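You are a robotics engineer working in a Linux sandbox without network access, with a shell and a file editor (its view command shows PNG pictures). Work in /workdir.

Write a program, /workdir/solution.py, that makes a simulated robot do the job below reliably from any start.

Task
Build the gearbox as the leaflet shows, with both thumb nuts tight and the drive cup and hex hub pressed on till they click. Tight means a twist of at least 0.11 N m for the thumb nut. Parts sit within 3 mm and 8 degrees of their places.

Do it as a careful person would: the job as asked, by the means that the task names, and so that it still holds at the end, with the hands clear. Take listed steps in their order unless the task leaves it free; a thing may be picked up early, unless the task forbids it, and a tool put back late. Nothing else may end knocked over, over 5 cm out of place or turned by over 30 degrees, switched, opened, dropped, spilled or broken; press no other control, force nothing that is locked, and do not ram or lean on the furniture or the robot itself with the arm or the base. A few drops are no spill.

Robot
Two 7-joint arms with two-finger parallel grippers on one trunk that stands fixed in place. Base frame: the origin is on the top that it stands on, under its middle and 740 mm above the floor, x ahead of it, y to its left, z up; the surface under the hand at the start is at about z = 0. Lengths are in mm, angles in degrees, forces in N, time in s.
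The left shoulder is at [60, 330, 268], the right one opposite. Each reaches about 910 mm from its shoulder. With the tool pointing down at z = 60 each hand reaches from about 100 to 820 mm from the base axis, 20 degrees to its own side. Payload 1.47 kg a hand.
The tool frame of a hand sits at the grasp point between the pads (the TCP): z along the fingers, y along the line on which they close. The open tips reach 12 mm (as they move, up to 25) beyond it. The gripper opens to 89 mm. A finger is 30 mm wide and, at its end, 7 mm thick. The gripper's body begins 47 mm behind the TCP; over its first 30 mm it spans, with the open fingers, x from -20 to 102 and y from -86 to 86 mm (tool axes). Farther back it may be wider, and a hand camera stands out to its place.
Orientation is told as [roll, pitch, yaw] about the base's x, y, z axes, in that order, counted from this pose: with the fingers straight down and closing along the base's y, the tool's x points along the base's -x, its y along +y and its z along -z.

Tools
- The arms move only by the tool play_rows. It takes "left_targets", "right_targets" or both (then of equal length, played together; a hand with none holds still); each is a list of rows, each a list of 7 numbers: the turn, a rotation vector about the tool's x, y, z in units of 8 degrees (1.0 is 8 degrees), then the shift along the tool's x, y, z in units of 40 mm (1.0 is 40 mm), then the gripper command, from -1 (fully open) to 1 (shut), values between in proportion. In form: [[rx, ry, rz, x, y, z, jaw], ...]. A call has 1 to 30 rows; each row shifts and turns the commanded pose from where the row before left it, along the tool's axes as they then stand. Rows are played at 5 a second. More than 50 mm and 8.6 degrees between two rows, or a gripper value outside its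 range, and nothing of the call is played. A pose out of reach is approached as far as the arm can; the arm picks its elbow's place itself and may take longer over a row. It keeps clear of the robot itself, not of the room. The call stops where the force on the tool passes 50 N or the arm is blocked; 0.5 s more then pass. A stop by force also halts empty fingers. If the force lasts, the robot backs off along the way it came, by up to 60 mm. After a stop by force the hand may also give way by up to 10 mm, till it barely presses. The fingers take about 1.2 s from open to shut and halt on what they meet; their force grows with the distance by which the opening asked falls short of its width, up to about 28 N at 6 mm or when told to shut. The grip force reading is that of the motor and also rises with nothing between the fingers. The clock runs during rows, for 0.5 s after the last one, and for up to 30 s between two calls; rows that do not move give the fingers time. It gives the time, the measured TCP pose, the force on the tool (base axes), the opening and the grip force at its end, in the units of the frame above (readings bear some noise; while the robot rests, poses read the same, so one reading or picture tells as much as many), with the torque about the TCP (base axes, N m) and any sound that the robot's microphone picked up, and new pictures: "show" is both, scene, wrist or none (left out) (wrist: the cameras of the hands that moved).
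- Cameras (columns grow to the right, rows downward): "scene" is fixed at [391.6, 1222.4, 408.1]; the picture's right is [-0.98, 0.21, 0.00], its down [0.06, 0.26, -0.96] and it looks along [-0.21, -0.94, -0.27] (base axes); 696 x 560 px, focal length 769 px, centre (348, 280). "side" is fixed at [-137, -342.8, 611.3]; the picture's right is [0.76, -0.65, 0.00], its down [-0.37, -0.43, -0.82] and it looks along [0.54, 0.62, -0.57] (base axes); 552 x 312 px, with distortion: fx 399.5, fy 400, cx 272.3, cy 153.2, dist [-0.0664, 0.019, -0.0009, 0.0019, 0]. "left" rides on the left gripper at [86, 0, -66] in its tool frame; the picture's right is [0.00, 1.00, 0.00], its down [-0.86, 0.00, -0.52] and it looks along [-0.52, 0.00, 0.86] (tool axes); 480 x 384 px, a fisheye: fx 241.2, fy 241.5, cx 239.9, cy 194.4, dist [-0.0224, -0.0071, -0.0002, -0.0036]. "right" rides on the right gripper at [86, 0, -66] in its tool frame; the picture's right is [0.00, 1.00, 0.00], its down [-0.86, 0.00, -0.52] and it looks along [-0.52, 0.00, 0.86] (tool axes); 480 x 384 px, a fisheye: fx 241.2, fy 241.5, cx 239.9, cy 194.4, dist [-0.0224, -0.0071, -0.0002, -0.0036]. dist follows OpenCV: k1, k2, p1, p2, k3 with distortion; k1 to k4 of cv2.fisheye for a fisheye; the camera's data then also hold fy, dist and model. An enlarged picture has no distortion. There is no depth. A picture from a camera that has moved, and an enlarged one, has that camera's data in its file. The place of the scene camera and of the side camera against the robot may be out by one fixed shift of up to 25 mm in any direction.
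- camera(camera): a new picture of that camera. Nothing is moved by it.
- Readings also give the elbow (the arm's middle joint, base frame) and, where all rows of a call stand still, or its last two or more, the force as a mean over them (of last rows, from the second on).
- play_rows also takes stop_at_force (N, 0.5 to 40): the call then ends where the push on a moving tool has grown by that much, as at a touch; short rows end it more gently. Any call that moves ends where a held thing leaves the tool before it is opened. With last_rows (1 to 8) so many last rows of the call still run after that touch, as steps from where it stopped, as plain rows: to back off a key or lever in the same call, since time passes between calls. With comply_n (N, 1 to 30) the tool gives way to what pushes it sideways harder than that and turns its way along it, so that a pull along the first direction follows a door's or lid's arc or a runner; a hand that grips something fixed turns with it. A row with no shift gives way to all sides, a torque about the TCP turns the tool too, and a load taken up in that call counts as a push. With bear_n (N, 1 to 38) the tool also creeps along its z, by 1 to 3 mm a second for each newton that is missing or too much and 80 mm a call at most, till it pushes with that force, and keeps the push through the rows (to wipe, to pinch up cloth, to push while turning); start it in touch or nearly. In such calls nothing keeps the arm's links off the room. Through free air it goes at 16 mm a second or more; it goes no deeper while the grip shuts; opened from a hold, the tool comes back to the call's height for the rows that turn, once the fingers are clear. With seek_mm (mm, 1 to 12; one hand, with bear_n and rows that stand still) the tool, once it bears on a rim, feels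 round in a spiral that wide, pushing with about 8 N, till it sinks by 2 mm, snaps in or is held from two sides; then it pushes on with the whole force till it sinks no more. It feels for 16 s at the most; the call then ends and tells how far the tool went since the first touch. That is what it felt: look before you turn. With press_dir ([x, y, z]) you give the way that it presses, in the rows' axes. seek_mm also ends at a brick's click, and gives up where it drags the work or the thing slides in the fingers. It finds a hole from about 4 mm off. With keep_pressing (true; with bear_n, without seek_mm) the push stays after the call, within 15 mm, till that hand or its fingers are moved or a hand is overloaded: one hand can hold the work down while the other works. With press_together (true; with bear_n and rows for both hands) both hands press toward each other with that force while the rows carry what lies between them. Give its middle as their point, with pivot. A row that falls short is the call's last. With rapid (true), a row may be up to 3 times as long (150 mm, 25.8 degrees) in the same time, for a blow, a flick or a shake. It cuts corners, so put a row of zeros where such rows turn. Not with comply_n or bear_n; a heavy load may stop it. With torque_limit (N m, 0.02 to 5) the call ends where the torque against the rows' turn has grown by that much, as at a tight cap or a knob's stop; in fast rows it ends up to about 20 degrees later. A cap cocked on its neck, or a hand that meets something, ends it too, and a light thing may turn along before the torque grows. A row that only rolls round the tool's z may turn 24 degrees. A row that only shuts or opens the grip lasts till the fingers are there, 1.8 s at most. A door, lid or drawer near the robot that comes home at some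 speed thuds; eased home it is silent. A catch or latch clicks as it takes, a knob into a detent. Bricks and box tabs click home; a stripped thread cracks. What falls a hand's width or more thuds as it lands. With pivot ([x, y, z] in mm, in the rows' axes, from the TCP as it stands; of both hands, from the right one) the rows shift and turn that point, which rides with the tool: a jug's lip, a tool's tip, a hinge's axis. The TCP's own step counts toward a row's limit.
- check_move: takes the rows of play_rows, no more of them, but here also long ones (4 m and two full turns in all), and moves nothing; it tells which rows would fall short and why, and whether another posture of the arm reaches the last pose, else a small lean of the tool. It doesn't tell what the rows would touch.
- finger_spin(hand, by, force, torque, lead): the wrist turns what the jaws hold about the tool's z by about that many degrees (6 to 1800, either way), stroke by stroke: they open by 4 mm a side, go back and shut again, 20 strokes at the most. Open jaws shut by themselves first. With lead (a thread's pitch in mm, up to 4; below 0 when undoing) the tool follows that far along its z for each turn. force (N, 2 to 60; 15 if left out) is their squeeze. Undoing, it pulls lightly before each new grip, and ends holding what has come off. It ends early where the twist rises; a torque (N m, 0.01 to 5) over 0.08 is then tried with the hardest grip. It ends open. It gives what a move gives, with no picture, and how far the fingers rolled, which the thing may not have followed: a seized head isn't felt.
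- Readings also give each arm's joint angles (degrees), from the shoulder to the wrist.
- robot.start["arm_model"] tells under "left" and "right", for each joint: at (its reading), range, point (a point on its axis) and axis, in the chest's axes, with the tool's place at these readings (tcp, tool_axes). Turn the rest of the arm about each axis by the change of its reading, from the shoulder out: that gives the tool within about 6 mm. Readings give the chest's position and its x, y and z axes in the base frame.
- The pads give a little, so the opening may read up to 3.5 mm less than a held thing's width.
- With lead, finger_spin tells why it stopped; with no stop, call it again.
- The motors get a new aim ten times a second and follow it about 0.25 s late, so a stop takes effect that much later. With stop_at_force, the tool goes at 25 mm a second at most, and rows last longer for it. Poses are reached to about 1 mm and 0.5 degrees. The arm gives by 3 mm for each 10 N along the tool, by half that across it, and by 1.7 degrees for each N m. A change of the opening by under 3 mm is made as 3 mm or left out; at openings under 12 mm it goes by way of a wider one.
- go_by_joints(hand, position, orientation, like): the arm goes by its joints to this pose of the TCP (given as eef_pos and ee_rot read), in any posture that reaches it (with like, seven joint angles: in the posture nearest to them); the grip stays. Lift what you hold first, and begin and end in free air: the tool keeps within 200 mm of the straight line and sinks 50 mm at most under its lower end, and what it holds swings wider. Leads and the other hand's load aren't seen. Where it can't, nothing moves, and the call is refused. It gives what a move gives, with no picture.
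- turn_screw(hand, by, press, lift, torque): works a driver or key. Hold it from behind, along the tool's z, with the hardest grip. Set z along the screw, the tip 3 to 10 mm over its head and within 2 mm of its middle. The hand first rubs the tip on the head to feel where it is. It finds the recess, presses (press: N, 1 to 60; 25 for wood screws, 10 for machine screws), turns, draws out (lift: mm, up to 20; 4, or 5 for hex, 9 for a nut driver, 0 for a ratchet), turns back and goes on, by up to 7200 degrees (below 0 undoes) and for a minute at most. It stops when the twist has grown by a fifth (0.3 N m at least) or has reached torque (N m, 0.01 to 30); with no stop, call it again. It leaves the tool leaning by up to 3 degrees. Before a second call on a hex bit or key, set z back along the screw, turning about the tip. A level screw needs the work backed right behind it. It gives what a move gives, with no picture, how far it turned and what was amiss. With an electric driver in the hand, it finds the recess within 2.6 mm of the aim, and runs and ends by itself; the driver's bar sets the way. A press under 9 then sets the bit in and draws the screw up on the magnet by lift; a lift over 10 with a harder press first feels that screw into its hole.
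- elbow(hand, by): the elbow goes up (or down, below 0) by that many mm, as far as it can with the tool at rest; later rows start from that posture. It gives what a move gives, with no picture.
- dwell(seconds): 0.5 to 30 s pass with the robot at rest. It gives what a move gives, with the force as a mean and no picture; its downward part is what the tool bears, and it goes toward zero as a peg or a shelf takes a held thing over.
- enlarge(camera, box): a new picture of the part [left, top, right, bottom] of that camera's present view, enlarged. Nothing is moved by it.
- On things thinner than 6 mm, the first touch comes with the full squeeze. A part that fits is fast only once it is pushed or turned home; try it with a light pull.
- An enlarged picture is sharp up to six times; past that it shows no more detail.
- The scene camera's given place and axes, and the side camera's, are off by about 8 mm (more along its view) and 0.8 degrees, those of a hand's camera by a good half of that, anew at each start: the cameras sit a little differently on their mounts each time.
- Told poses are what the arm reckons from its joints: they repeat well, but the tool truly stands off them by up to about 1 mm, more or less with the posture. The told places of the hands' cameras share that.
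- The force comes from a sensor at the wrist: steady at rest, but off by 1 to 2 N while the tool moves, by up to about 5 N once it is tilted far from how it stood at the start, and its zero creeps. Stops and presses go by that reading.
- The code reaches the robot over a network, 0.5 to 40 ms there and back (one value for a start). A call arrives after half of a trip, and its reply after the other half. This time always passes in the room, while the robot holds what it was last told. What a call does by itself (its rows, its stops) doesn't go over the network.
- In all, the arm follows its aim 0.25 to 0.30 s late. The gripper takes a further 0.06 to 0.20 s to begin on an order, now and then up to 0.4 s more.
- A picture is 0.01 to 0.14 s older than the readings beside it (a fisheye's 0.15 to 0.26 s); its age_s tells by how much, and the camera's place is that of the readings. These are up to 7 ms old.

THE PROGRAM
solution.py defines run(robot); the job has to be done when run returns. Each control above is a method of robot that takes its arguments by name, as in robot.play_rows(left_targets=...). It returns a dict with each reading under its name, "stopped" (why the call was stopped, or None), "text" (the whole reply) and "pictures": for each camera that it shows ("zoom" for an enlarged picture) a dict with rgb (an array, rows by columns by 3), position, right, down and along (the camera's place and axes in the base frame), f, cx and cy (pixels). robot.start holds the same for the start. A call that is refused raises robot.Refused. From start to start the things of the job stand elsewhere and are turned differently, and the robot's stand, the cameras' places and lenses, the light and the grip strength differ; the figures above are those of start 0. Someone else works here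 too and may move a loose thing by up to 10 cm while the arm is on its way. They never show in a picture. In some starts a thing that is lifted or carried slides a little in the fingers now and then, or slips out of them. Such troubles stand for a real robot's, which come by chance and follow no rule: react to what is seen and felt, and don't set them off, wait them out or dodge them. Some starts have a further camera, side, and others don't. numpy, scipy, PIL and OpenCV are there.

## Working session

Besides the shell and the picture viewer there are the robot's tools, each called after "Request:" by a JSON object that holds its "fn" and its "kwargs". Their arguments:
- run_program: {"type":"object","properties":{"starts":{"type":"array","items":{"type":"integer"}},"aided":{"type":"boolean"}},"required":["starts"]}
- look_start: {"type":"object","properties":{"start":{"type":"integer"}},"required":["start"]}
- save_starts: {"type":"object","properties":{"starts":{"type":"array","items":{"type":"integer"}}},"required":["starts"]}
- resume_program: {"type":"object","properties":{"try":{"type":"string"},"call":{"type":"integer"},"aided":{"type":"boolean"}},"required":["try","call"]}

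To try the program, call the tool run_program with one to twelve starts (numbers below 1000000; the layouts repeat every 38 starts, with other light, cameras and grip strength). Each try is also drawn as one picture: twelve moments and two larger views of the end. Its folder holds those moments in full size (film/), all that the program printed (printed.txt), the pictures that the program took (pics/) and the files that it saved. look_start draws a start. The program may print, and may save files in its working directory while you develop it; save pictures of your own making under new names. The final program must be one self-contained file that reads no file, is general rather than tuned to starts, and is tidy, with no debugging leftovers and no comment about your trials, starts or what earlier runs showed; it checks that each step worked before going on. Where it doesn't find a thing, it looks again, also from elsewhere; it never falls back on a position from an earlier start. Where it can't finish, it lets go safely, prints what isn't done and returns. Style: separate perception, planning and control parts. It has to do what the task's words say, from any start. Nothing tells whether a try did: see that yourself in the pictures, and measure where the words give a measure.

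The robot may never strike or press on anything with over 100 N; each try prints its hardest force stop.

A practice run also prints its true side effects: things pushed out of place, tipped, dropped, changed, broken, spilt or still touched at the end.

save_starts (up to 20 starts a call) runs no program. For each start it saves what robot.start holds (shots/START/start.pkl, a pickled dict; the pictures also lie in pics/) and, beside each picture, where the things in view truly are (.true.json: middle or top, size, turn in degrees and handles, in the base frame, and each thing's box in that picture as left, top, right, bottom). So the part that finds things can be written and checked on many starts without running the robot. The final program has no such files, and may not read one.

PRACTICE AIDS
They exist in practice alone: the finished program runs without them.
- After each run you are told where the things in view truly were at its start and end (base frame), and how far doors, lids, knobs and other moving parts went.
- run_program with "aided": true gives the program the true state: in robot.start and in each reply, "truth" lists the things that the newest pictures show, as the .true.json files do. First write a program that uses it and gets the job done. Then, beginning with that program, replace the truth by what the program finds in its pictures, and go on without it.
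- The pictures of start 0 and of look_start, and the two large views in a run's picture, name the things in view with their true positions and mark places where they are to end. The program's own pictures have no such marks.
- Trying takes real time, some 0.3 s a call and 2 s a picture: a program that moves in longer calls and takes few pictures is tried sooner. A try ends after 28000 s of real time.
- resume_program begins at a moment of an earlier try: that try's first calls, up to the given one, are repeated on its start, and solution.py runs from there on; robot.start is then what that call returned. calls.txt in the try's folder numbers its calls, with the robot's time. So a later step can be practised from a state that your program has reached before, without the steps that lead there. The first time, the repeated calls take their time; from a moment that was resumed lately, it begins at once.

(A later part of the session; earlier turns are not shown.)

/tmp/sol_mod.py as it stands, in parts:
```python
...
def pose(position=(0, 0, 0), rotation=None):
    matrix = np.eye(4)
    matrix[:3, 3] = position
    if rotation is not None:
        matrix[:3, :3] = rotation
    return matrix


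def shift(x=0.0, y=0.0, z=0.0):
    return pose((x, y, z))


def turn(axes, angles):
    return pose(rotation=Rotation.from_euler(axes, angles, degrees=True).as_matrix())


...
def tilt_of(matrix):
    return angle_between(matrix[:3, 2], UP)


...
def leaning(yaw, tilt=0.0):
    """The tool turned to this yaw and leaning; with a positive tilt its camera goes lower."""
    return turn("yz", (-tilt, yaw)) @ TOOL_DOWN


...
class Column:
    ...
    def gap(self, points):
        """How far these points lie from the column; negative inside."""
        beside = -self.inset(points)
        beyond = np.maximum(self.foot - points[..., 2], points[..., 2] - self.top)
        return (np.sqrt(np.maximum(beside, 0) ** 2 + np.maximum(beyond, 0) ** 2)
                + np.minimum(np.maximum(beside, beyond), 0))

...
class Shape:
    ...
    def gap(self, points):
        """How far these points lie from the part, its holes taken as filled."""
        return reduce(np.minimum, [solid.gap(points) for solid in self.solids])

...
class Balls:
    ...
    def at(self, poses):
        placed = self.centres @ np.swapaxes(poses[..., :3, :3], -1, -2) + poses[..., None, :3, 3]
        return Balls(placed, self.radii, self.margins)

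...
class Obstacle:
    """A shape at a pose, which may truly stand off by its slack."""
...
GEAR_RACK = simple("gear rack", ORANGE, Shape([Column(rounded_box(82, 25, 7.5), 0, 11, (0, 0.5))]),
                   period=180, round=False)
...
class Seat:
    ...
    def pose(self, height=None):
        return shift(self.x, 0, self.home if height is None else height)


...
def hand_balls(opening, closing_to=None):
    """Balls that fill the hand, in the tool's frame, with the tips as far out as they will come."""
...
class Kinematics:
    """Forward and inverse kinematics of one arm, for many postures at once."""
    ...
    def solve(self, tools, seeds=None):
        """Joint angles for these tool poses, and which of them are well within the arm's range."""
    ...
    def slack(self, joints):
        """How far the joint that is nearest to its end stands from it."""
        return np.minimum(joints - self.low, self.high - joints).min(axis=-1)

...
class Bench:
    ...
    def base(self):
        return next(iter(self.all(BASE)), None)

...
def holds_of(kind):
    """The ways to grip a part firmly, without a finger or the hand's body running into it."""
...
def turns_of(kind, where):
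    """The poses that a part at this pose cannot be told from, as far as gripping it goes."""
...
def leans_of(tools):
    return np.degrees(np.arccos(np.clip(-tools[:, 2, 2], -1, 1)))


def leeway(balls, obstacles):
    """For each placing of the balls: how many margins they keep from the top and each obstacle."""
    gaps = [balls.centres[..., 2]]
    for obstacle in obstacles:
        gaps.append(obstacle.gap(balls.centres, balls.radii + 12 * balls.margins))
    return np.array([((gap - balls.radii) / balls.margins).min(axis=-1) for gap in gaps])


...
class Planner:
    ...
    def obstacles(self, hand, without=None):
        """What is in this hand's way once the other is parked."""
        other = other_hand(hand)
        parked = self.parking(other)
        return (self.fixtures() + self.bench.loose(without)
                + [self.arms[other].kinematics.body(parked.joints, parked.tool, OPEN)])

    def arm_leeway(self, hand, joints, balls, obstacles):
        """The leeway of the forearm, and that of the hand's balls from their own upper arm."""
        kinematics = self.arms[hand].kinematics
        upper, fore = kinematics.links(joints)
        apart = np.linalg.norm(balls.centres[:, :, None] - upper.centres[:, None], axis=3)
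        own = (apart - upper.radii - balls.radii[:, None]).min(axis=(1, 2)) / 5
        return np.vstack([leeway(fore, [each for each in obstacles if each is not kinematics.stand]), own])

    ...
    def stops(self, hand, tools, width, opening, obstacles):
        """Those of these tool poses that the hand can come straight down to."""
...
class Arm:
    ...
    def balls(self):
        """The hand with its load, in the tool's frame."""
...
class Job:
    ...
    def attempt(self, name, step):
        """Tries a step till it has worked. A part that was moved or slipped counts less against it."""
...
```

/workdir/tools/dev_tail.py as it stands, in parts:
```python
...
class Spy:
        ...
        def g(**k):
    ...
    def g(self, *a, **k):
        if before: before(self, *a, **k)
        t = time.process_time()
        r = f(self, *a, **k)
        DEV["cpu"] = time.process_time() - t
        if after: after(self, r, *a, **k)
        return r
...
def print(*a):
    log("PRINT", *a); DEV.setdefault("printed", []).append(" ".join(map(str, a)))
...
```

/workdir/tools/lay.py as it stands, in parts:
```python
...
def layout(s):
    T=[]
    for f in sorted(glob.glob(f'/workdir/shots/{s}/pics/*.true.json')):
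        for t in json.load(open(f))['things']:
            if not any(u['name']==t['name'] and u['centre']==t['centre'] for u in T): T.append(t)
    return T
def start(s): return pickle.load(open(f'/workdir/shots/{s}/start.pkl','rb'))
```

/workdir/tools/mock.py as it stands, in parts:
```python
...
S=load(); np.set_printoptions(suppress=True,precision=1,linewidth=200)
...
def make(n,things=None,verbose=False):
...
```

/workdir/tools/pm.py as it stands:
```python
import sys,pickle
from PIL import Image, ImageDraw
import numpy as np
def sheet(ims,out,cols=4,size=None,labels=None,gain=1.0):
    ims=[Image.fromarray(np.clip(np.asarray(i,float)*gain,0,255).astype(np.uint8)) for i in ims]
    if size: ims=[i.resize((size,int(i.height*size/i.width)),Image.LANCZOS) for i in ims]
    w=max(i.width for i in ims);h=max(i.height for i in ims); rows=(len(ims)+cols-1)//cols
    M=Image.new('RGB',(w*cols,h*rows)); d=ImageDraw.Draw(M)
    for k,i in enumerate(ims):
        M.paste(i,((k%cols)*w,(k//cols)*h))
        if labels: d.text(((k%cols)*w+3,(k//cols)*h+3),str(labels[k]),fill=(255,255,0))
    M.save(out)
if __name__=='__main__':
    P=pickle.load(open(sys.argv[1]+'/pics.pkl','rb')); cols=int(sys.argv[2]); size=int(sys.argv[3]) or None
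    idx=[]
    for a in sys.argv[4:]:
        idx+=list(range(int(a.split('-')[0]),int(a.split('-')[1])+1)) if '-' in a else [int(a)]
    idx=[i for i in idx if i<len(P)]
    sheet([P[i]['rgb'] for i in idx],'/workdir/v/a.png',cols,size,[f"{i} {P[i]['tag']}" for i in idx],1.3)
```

```bash
cd /workdir && grep -v "  play_\|  go_by" runs/020_start8/log.txt | cut -c15-170 | head -32; ls runs/020_start8/ov | head -20; python - <<'EOF'
import sys,glob; sys.path.insert(0,'tools')
from pm import sheet
from PIL import Image
F=sorted(glob.glob('runs/020_start8/ov/*me_base*'))[:3]+sorted(glob.glob('runs/020_start6/ov/*me_base*'))[:3]
sheet([Image.open(f) for f in F],'v/a.png',3,None,[f.split('/')[-1] for f in F]); print(Image.open(F[0]).size)
EOF
```

```text
STEP find the kit
leaflets [array([514.5, 632. ]), array([513.5, -98. ])]
leaflets [array([514.5, 632. ]), array([ 508.2, -102. ])]
identify base l [411.8 -53.9  10. ] 0.62 [409.1 -59.6  -5.7] tilt 0.9 zhead -67 xhead -16.8 cpu 0.9
measure base l 0.60 [406.6 -67.8  -7.1] tilt 0.6 zhead 145 xhead -15.5 moved [-2.5 -8.2 -1.4] cpu 0.1
measure base l 0.67 [405.7 -63.4  -8. ] tilt 0.5 zhead -154 xhead -16.3 moved [-3.4 -3.8 -2.3] cpu 0.1
measure base l 0.65 [409.5 -65.3  -6.6] tilt 0.7 zhead 12 xhead -16.3 moved [ 0.5 -5.7 -0.8] cpu 0.1
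calibration [0.34, 0.93, -8.19, -0.15, -0.18, 0.7] [406.9 -66.   -0.1] tilt 0.1 zhead -36 xhead -17.0 miss 3.6
measure base r 0.69 [404.6 -63.7  -8.1] tilt 0.5 zhead 173 xhead -16.8 moved [-2.3  2.3 -8.1] cpu 0.1
measure base r 0.45 [409.  -66.9  -3. ] tilt 2.2 zhead -133 xhead -16.0 moved [ 2.1 -0.9 -2.9] cpu 0.1
measure base r 0.67 [411.4 -66.3  -7.7] tilt 0.8 zhead -13 xhead -16.7 moved [ 4.5 -0.3 -7.6] cpu 0.1
calibration [0.87, -0.5, -6.92, -0.31, -0.29, -0.28] [408.4 -65.   -0.1] tilt 0.2 zhead -126 xhead -16.4 miss 12.1
PRINT find the kit: the views of the base do not agree
measure base l 0.65 [407.5 -65.9  -0.3] tilt 0.0 zhead 35 xhead -16.8 moved [ 0.6  0.1 -0.2] cpu 0.1
measure base l 0.70 [407.3 -65.6  -0.2] tilt 0.3 zhead -167 xhead -17.1 moved [ 0.4  0.3 -0.1] cpu 0.1
measure base l 0.67 [407.  -65.8   0. ] tilt 0.5 zhead 25 xhead -17.0 moved [0.1 0.1 0.1] cpu 0.1
calibration [1.29, 0.6, -8.23, -0.25, -0.41, 1.0] [406.7 -65.8  -0.1] tilt 0.1 zhead -12 xhead -17.5 miss 3.9
measure base r 0.71 [404.7 -63.7  -8.1] tilt 0.5 zhead 174 xhead -16.8 moved [-2.   2.1 -8. ] cpu 0.1
measure base r 0.46 [408.8 -66.8  -2.5] tilt 2.1 zhead -128 xhead -16.1 moved [ 2.  -1.  -2.4] cpu 0.1
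measure base r 0.69 [411.6 -66.2  -8. ] tilt 0.7 zhead -17 xhead -16.7 moved [ 4.8 -0.4 -7.9] cpu 0.1
calibration [1.34, -0.85, -6.78, -0.38, -0.39, -0.13] [408.4 -64.9  -0.1] tilt 0.2 zhead -124 xhead -16.6 miss 12.8
PRINT find the kit: the views of the base do not agree
measure base l 0.66 [406.9 -65.7  -0.2] tilt 0.2 zhead 9 xhead -17.2 moved [ 0.2  0.1 -0.1] cpu 0.1
measure base l 0.70 [407.2 -65.9  -0.3] tilt 0.4 zhead -159 xhead -17.5 moved [ 0.4 -0.1 -0.2] cpu 0.1
measure base l 0.67 [407.2 -66.1   0.1] tilt 0.4 zhead 40 xhead -17.4 moved [ 0.5 -0.3  0.2] cpu 0.1
calibration [0.82, 0.78, -8.21, -0.19, -0.26, 0.85] [406.8 -65.9  -0.1] tilt 0.1 zhead -16 xhead -17.3 miss 4.5
measure base r 0.70 [404.7 -63.8  -8.3] tilt 0.5 zhead 173 xhead -16.8 moved [-2.1  2.1 -8.2] cpu 0.1
measure base r 0.46 [408.6 -67.   -2.7] tilt 2.1 zhead -131 xhead -16.0 moved [ 1.8 -1.1 -2.6] cpu 0.1
measure base r 0.60 [410.5 -66.   -6.6] tilt 1.3 zhead 13 xhead -16.7 moved [ 3.7 -0.2 -6.5] cpu 0.1
calibration [1.18, -1.07, -6.89, -0.44, -0.36, -0.17] [408.2 -65.   -0.1] tilt 0.2 zhead -127 xhead -16.4 miss 12.0
PRINT find the kit: the views of the base do not agree
measure base l 0.66 [407.2 -66.1  -0.2] tilt 0.2 zhead -10 xhead -17.1 moved [ 0.4 -0.2 -0.2] cpu 0.1
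0009_wide_left.jpg
0010_wide_right.jpg
0011_wide_left.jpg
0012_id_base_0.62.jpg
0013_wide_right.jpg
0018_me_base_0.60.jpg
0021_me_base_0.67.jpg
0024_me_base_0.65.jpg
0030_me_base_0.69.jpg
0033_me_base_0.45.jpg
0036_me_base_0.67.jpg
0037_wide_left.jpg
0038_wide_right.jpg
0044_me_base_0.65.jpg
0047_me_base_0.70.jpg
0050_me_base_0.67.jpg
0056_me_base_0.71.jpg
0059_me_base_0.46.jpg
0062_me_base_0.69.jpg
0063_wide_left.jpg
(480, 480)
```

View /workdir/v/a.png

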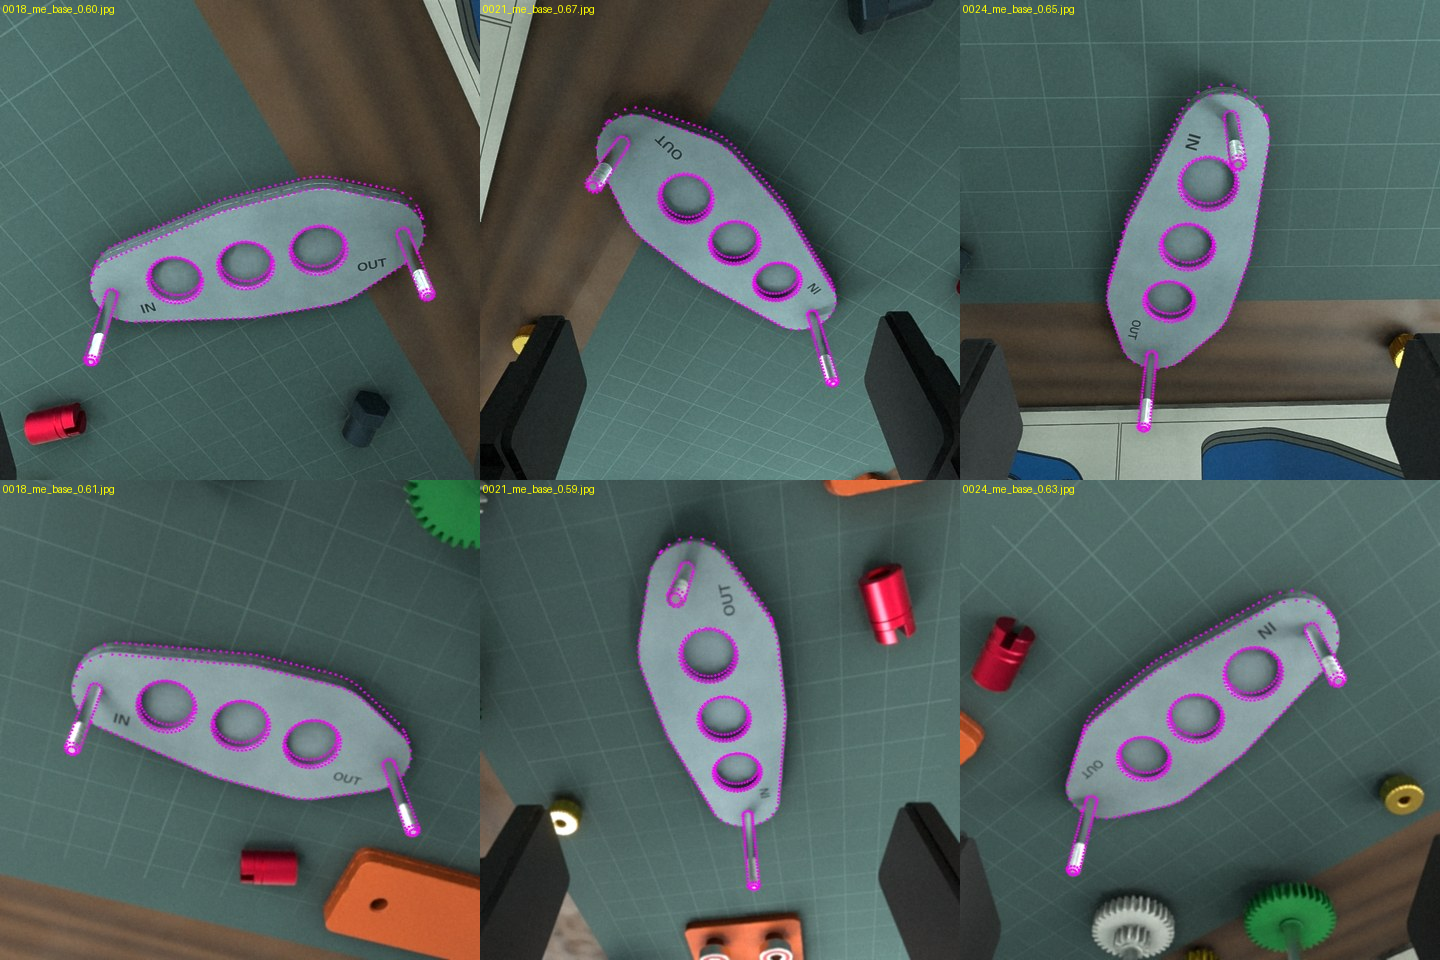

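```bash
cd /workdir && (python tools/mock.py 0 2 4 6 8 10 12 14 16 18 > /tmp/m1.txt 2>&1 &  python tools/mock.py 1 3 5 7 9 11 13 22 26 31 > /tmp/m2.txt 2>&1; wait); cut -c1-330 /tmp/m1.txt /tmp/m2.txt | grep -v "^Not done\|^The gearbox" | uniq
```

```text
tighten the IN thumb nut: there is no free route for the right arm
fit the drive cup: neither hand can get at the drive cup
0 41s calls 267 swings 78 base:l30>REST0 bear:l30>30 bear:l30>30 bear:l30>30 nut:l15>15 gear:l50 gear:r60 arc264 nut:r15>15 gear:l35 arc216 bear:l30>30 bear:l30>30 bear:l30>30
2 11s calls 310 swings 89 base:l0>REST0 gear:r15>15 gear:l35 arc156 nut:l45>45 gear:l35 arc264 cup:l45>45 hub:r28>60
   !! rows end out of range right [-66.8 -17.6  52.4 103.6  13.9  87.4 163.6]
4 21s calls 299 swings 74 gear:r11>15 gear:r30>30 gear:l50 arc264 gear:l35 arc264 bear:l30>30 bear:l30>30 bear:l30>30 cup:r30>REST90 cup:r0>REST90 cup:r45>45 hub:r43>45
6 7s calls 261 swings 67 gear:r50 arc264 gear:l35 arc216 cup:r30>60 hub:l28>60
   !! rows end out of range right [  65.   -16.8  -56.2  113.3  -13.7   78.9 -160.5]
8 7s calls 278 swings 72 gear:r30>30 gear:r35 arc180 gear:r35 arc144 cup:r45>45 hub:r28>60
10 17s calls 285 swings 75 bear:r30>30 bear:r30>30 gear:r15>15 cove:r15>15 gear:r35 arc156 gear:r60 arc264 bear:r30>30 bear:r30>30 bear:r30>30 cup:l0>REST90 cup:l30>60 hub:l43>45
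fit the drive cup: neither hand can get at the drive cup
12 29s calls 261 swings 77 base:l0>REST0 gear:r50 arc228 gear:r35 arc216
14 8s calls 291 swings 85 gear:r15>15 gear:r15>15 gear:r50 arc264 nut:r15>15 gear:r60 arc264 cup:l30>60 hub:r43>45
fit the drive cup: neither hand can get at the drive cup
16 40s calls 269 swings 86 base:l0>REST0 bear:l30>30 bear:l30>30 bear:l30>30 gear:r15>15 gear:l30>30 gear:l35 arc240 gear:l60 arc240 bear:l30>30 bear:l30>30 bear:l30>30
18 37s calls 378 swings 67 bear:l30>30 bear:l30>30 bear:l30>30 gear:l30>30 gear:r15>15 cove:l15>15 gear:r50 arc264 gear:l60 arc240 bear:l30>30 bear:l30>30 cup:r30>60 hub:r17>REST88 hub:r2>REST88 hub:r2>REST88 hub:r2>REST88 hub:r2>REST88 hub:r2>REST88 hub:r2>REST88 hub:r2>REST88 hub:r2>REST88 hub:r2>REST88 hub:r2>REST88 hub:r2>RE
   !! rows end out of range left [-39.9 -10.2  25.3 103.4   4.5  85.9 164.8]
1 8s calls 295 swings 83 gear:r11>15 gear:r15>15 cove:l15>15 gear:l35 arc264 gear:r35 arc216 cup:r45>45 hub:l28>60
   !! rows end out of range left [  32.3  -22.3  -18.9  114.3   -7.1   87.  -164.9]
fit the OUT bearing in the cover: neither hand can get at the bearing
3 22s calls 240 swings 77 bear:r30>30 bear:r30>30 gear:r15>15 gear:l45>45 gear:r35 arc228 gear:l60 arc264 bear:l30>30 bear:r30>30
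fit the drive cup: neither hand can get at the drive cup
5 28s calls 249 swings 69 base:r0>REST0 gear:l30>30 gear:r35 arc240 gear:l35 arc264
fit the OUT thumb nut: neither hand can get at the thumb nut
7 17s calls 146 swings 36 bear:l30>30 bear:l30>30 gear:l30>30 nut:l15>15 gear:l35 arc264
9 9s calls 301 swings 85 nut:l30>30 gear:l50 arc144 nut:r15>15 gear:r35 arc216 cup:l30>60 hub:l2>REST88 hub:l43>45
tighten the OUT thumb nut: there is no free route for the left arm
11 8s calls 288 swings 79 gear:l15>15 gear:r15>15 nut:l15>15 gear:r35 arc240 nut:r15>15 gear:r35 gear:r60 arc264 cup:l30>60 hub:r43>45
tighten the OUT thumb nut: there is no free route for the right arm
13 12s calls 221 swings 57 base:l30>REST0 bear:l30>30 bear:l30>30 bear:l30>30 gear:l35 arc240 gear:l35 gear:l35 gear:l35 gear:l35
bring the base within both hands' reach: neither hand can get at the base
22 10s calls 32 swings 14 
fit the hex hub: neither hand can get at the hex hub
26 16s calls 250 swings 66 gear:r30>30 gear:l50 arc264 gear:r60 arc264 cup:l30>60
press the hex hub home: neither hand can press on the hex hub
31 27s calls 298 swings 71 bear:l30>30 bear:l30>30 bear:l30>30 gear:r30>30 gear:r15>15 cove:l15>15 gear:r35 arc264 gear:l60 arc264 bear:l30>30 bear:l30>30 bear:l30>30 cup:l30>REST90 cup:l0>REST90 cup:r30>60 hub:l2>REST88 hub:l43>45
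```

```bash
cd /workdir && cat > tools/why.py <<'EOF'
"""why.py layout kindname [tilts]: what stops the takes of a part."""
import sys; sys.path.insert(0,'/workdir/tools')
from mock import *
from collections import Counter
n=int(sys.argv[1]); np.random.seed(n); R,J,W,log=make(n); P=J.planner; J.attempt(*J.steps[0])
def name(o):
    for t in J.bench.things:
        if t.pose is o.pose: return t.kind.name
    if o.shape is S.LEAFLET: return 'leaflet'
    if o.shape is S.ARM_STAND: return 'stand'
    if o in S.TRUNK: return 'trunk'
    return type(o.shape).__name__+(str(np.round(o.shape.middle).astype(int)) if isinstance(o.shape,S.Block) else '')
def why(hand,tools,width,opening,obs):
    out=Counter(); balls=S.hand_balls(opening,width); K=J.arms[hand].kinematics
    names=['top']+[name(o) for o in obs]
    for T in tools:
        if S.leans_of(T[None])[0]>S.MOST_TILT: continue
        L=S.leeway(balls.at(np.array([S.shift(z=l)@T for l in (0,7,16,30,50,S.LIFT)])),obs).min(axis=1)
        if L.min()<1: out[f'hand:{names[L.argmin()]}']+=1; continue
        q,ok=K.solve(T[None])
        if not ok[0]: out[f'ik j{np.argmin(np.minimum(q[0]-K.low,K.high-q[0]))+1}' if K.slack(q)[0]<12 else 'far']+=1; continue
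        A=P.arm_leeway(hand,q,balls.at(T[None]),obs)[:,0]
        if A.min()<1: out['arm:'+(['top']+[name(o) for o in obs if o is not K.stand]+['own'])[A.argmin()]]+=1; continue
        s=P.stops(hand,T[None],width,opening,obs); out[f'ok{s[0].cost:.0f}' if s else 'above']+=1
    return dict(out)
if __name__=='__main__':
  for t in [t for t in J.bench.things if sys.argv[2] in t.kind.name and t.kind.sections][:int(sys.argv[3]) if len(sys.argv)>3 else 1]:
    print(t.kind.name,t.pose[:3,3],'tilt',S.tilt_of(t.pose),'axis',t.pose[:3,2],'leaflets',[l[:2,3] for l in J.bench.leaflets],'base',J.bench.base.pose[:2,3])
    tot={}
    for h in S.holds_of(t.kind):
        tools=S.turns_of(t.kind,t.pose)@h.tool; lean=round(S.leans_of(tools).min()/15)*15
        for hand in S.HANDS:
            if lean<=60: tot.setdefault((lean,hand[0]),Counter()).update(why(hand,tools,h.width,h.width+7,P.obstacles(hand)))
    for k in sorted(tot): print(k,dict(tot[k]))
EOF
python tools/why.py 0 bearing; python tools/why.py 10 bearing;  python tools/why.py 0 cup; python tools/why.py 5 cup; python tools/why.py 26 hub; python tools/why.py 7 nut 2; python tools/why.py 22 base
```

```text
bearing [199. 475.  13.] tilt 0.0 axis [0. 0. 1.] leaflets [array([525., 234.])] base [303.3 241.1]
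(0, 'l') {'ik j4': 49, 'ik j7': 1, 'hand:bearing': 20, 'hand:Block[   0 1051   72]': 2}
(0, 'r') {'far': 47, 'ik j7': 3, 'hand:bearing': 20, 'hand:Block[   0 1051   72]': 2}
(15, 'l') {'ik j4': 93, 'ik j7': 7, 'hand:bearing': 20, 'hand:bearing rack': 10, 'hand:stand': 3, 'ok1': 1, 'ok2': 2, 'hand:Block[   0 1051   72]': 8}
(15, 'r') {'far': 76, 'hand:Balls': 26, 'ik j7': 6, 'hand:bearing': 18, 'hand:bearing rack': 9, 'ik j4': 1, 'hand:Block[   0 1051   72]': 8}
(30, 'l') {'hand:bearing rack': 74, 'hand:stand': 24, 'ik j7': 7, 'ok2': 7, 'ik j4': 16, 'ok1': 4, 'hand:Block[   0 1051   72]': 11, 'ok3': 1}
(30, 'r') {'hand:bearing rack': 60, 'hand:Balls': 52, 'far': 24, 'hand:Block[   0 1051   72]': 8}
(45, 'l') {'hand:bearing rack': 74, 'hand:Block[   0 1051   72]': 24, 'hand:stand': 20, 'ik j7': 5, 'ik j4': 6, 'ok2': 1, 'hand:bearing': 5, 'hand:drive cup': 2, 'hand:top': 7}
(45, 'r') {'hand:bearing rack': 67, 'hand:Block[   0 1051   72]': 24, 'hand:Balls': 32, 'far': 7, 'arm:Balls': 1, 'ok4': 1, 'ik j4': 1, 'hand:bearing': 5, 'hand:top': 6}
(60, 'l') {'hand:bearing rack': 26, 'hand:Block[   0 1051   72]': 24, 'hand:stand': 9, 'hand:top': 37}
(60, 'r') {'hand:bearing rack': 25, 'hand:Block[   0 1051   72]': 24, 'hand:Balls': 5, 'hand:stand': 6, 'hand:top': 36}
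bearing [174. 329.  13.] tilt 0.0 axis [0. 0. 1.] leaflets [array([473.,  30.])] base [366.6 146.1]
(0, 'l') {'hand:stand': 64, 'hand:bearing': 8}
(0, 'r') {'hand:stand': 13, 'hand:Balls': 59}
(15, 'l') {'hand:stand': 116, 'hand:bearing': 9, 'ik j4': 9, 'hand:Block[  0 970  72]': 7, 'hand:bearing rack': 3}
(15, 'r') {'hand:Balls': 128, 'hand:stand': 3, 'hand:bearing': 9, 'hand:Block[  0 970  72]': 4}
(30, 'l') {'hand:stand': 79, 'hand:bearing rack': 35, 'hand:Block[  0 970  72]': 16, 'ik j4': 6, 'hand:cover': 8}
(30, 'r') {'hand:Balls': 85, 'hand:Block[  0 970  72]': 13, 'hand:stand': 9, 'hand:bearing rack': 29, 'hand:cover': 8}
(45, 'l') {'hand:bearing rack': 34, 'hand:Block[  0 970  72]': 33, 'hand:stand': 52, 'ik j7': 7, 'hand:bearing': 7, 'hand:cover': 10, 'hand:top': 1}
(45, 'r') {'hand:bearing rack': 34, 'hand:Block[  0 970  72]': 32, 'hand:Balls': 24, 'hand:stand': 36, 'hand:bearing': 7, 'hand:cover': 10, 'hand:top': 1}
(60, 'l') {'hand:cover': 3, 'hand:Block[  0 970  72]': 23, 'hand:stand': 27, 'hand:bearing rack': 18, 'hand:top': 25}
(60, 'r') {'hand:cover': 3, 'hand:Block[  0 970  72]': 23, 'hand:stand': 27, 'hand:bearing rack': 18, 'hand:top': 25}
drive cup [184.4 340.9   7.9] tilt 89.99999999999999 axis [-1.  -0.3  0. ] leaflets [array([525., 234.])] base [303.3 241.1]
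(0, 'l') {'hand:stand': 18}
(0, 'r') {'hand:stand': 9, 'hand:Balls': 9}
(15, 'l') {'hand:stand': 31, 'hand:top': 5}
(15, 'r') {'hand:stand': 9, 'hand:Balls': 24, 'hand:top': 3}
(30, 'l') {'hand:stand': 22, 'hand:top': 11, 'ik j4': 3}
(30, 'r') {'hand:Balls': 19, 'hand:top': 9, 'hand:stand': 6, 'far': 1, 'ik j4': 1}
(45, 'l') {'hand:top': 15, 'ik j7': 3, 'hand:stand': 18}
(45, 'r') {'hand:top': 15, 'hand:Balls': 3, 'hand:stand': 18}
(60, 'l') {'hand:top': 21, 'ik j7': 3, 'hand:stand': 12}
(60, 'r') {'hand:top': 21, 'far': 3, 'hand:stand': 12}
drive cup [ 483.7 -299.8    7.9] tilt 90.0 axis [0.2 1.  0. ] leaflets [array([ 523., -220.])] base [ 383.9 -475. ]
(0, 'l') {'hand:leaflet': 18}
(0, 'r') {'hand:leaflet': 18}
(15, 'l') {'hand:leaflet': 20, 'hand:top': 16}
(15, 'r') {'hand:leaflet': 20, 'hand:top': 16}
(30, 'l') {'hand:top': 24, 'hand:leaflet': 12}
(30, 'r') {'hand:top': 24, 'hand:leaflet': 12}
(45, 'l') {'hand:top': 27, 'hand:leaflet': 9}
(45, 'r') {'hand:top': 27, 'hand:leaflet': 9}
(60, 'l') {'hand:top': 30, 'hand:leaflet': 6}
(60, 'r') {'hand:top': 30, 'hand:leaflet': 6}
hex hub [  94.9 -419.5    7.9] tilt 88.0 axis [-1.  -0.1  0. ] leaflets [array([ 525. , -319.5])] base [ 372.3 -256.6]
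(0, 'l') {'hand:Balls': 8}
(0, 'r') {'hand:stand': 8}
(15, 'l') {'hand:Balls': 18}
(15, 'r') {'hand:stand': 16, 'hand:top': 2}
(30, 'l') {'hand:stand': 6, 'hand:top': 8, 'hand:Balls': 6}
(30, 'r') {'hand:stand': 12, 'hand:top': 8}
(45, 'l') {'hand:top': 14, 'hand:Balls': 2, 'hand:stand': 4}
(45, 'r') {'hand:top': 14, 'hand:stand': 6}
(60, 'l') {'hand:top': 8, 'hand:Balls': 1, 'hand:stand': 1}
(60, 'r') {'hand:top': 8, 'hand:stand': 2}
thumb nut [ 154. -443.    0.] tilt 0.0 axis [0. 0. 1.] leaflets [array([ 525. , -301.6])] base [ 356.8 -310.1]
(0, 'l') {'hand:gear rack': 62, 'hand:Balls': 7, 'hand:stand': 3}
(0, 'r') {'hand:gear rack': 65, 'ik j4': 3, 'hand:stand': 4}
(15, 'l') {'hand:gear rack': 106, 'hand:Balls': 34, 'far': 3, 'hand:stand': 1}
(15, 'r') {'hand:gear rack': 124, 'ik j4': 3, 'hand:stand': 13, 'hand:top': 4}
(30, 'l') {'hand:gear rack': 93, 'hand:Balls': 38, 'far': 3, 'hand:top': 10}
(30, 'r') {'hand:gear rack': 102, 'hand:stand': 24, 'hand:top': 14, 'ik j4': 3, 'ik j7': 1}
(45, 'l') {'hand:gear rack': 67, 'hand:stand': 12, 'hand:Balls': 16, 'hand:top': 49}
(45, 'r') {'hand:gear rack': 67, 'hand:stand': 28, 'hand:top': 49}
(60, 'l') {'hand:gear rack': 43, 'hand:stand': 21, 'hand:top': 80}
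(60, 'r') {'hand:gear rack': 43, 'hand:stand': 21, 'hand:top': 80}
thumb nut [ 229. -235.    0.] tilt 0.0 axis [0. 0. 1.] leaflets [array([ 525. , -301.6])] base [ 356.8 -310.1]
(0, 'l') {'ok2': 51, 'ik j7': 8, 'ok3': 8, 'hand:stand': 1, 'hand:drive cup': 4}
(0, 'r') {'ik j4': 65, 'ik j7': 2, 'hand:stand': 1, 'hand:drive cup': 4}
(15, 'l') {'ok2': 33, 'ok3': 17, 'ok4': 8, 'hand:Balls': 32, 'ok6': 1, 'ik j7': 8, 'hand:drive cup': 2, 'hand:top': 38, 'ok5': 1, 'hand:base': 3, 'ok1': 1}
(15, 'r') {'ik j4': 80, 'ik j7': 6, 'hand:drive cup': 4, 'hand:top': 48, 'hand:stand': 3, 'hand:base': 3}
(30, 'l') {'hand:top': 80, 'hand:Balls': 30, 'ok1': 8, 'ok2': 4, 'ok3': 2, 'ok5': 1, 'ok4': 6, 'ik j7': 3, 'above': 2, 'far': 3, 'hand:base': 2, 'ok6': 1, 'hand:bearing': 2}
(30, 'r') {'hand:top': 88, 'hand:stand': 18, 'ik j7': 7, 'ok2': 5, 'ik j4': 18, 'hand:base': 2, 'ok1': 3, 'ok3': 1, 'hand:bearing': 2}
(45, 'l') {'hand:top': 91, 'hand:Balls': 24, 'hand:base': 7, 'ok2': 5, 'ok3': 1, 'ok4': 2, 'arm:trunk': 1, 'ok5': 1, 'hand:output gear': 2, 'ik j7': 1, 'far': 1, 'ik j4': 1, 'hand:bearing rack': 5, 'hand:bearing': 2}
(45, 'r') {'hand:top': 95, 'hand:stand': 18, 'hand:base': 7, 'ik j7': 11, 'ik j4': 2, 'hand:output gear': 4, 'hand:bearing rack': 5, 'hand:bearing': 2}
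(60, 'l') {'hand:top': 112, 'hand:stand': 6, 'hand:output gear': 7, 'hand:base': 4, 'ok3': 4, 'hand:bearing': 3, 'hand:trunk': 1, 'arm:trunk': 1, 'hand:Balls': 4, 'ik j7': 1, 'far': 1}
(60, 'r') {'hand:top': 113, 'hand:stand': 9, 'hand:output gear': 7, 'hand:base': 4, 'ik j7': 7, 'hand:bearing': 3, 'hand:trunk': 1}
base [180.2 401.2   0. ] tilt 0.0 axis [0. 0. 1.] leaflets [array([525. , 204.5])] base [180.2 401.2]
(0, 'l') {'hand:stand': 4, 'ik j4': 2}
(0, 'r') {'hand:Balls': 6}
(15, 'l') {'hand:top': 8, 'hand:stand': 2, 'ik j4': 1, 'hand:base': 1}
(15, 'r') {'hand:Balls': 8, 'hand:top': 4}
(30, 'l') {'hand:top': 8, 'hand:stand': 2, 'ik j4': 2}
(30, 'r') {'hand:Balls': 4, 'hand:top': 6, 'ik j7': 1, 'far': 1}
(45, 'l') {'hand:stand': 2, 'hand:base': 1, 'hand:top': 1}
(45, 'r') {'hand:stand': 2, 'hand:base': 1, 'hand:top': 1}
```

```bash
cd /workdir && python - <<'EOF'
import sys; sys.path.insert(0,'tools')
from mock import *
s=start(0); m=s['arm_model']['left']; print(m['range']); print(np.array(m['point'])); print(np.array(m['axis']).round(2)); print(m['at'])
K=S.Kinematics(m,np.array(s['chest position']))
for r in (260,240,220,200,180,160,140):
    T=S.shift(60+r,330,38)@S.leaning(180); print(r,K.solve(T[None])[0][0])
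# rack yaw check
for off in (0,90):
    worst=[]
    for n in range(38):
        T=layout(n); g=[t for t in T if t['name']=='gear rack']
        if not g: continue
        P=S.shift(*g[0]['centre'][:2])@S.turn('z',g[0]['yaw']+off)
        worst.append(round(min(S.Obstacle(S.GEAR_RACK.shape,P).gap(np.array([[*t['centre'][:2],5.]]),999)[0] for t in T if t is not g[0])))
    print(off,worst)
EOF
```

```text
[[-175.0, 175.0], [-116.0, 118.0], [-175.0, 175.0], [-3.0, 181.0], [-175.0, 175.0], [-95.0, 178.0], [-175.0, 175.0]]
[[ 60.  330.    0. ]
 [ 60.  330.    0. ]
 [ 56.8 259.6 284.4]
 [ 57.9 310.5 297.1]
 [ 66.4 654.5 226.9]
 [ 66.4 654.5 226.9]
 [ 68.4 730.4 129.9]]
[[ 0.   0.  -1. ]
 [-1.   0.1  0. ]
 [ 0.   0.2 -1. ]
 [-1.   0.  -0. ]
 [-0.  -0.9  0.4]
 [-1.   0.   0. ]
 [ 0.   0.   1. ]]
[-87.36, -13.92, -1.32, 128.18, -0.37, 65.79, 91.48]
260 [  0.  -15.7   0.  171.2  -0.   24.5   0. ]
240 [  0.  -20.5   0.  175.   -0.   25.4   0. ]
220 [  0.  -26.    0.  178.9   0.   27.1   0. ]
200 [  0.  -32.8   0.  182.8   0.   30.    0. ]
180 [  0.  -41.6   0.  186.8   0.   34.8   0. ]
160 [  0.  -54.1   0.  191.    0.   43.    0. ]
140 [  0.  -75.5   0.  196.    0.   59.4   0. ]
0 [40, 58, 74, 62, 38, 52, 72, 50]
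90 [67, 8, 65, 62, 44, 107, 15, 50]
```

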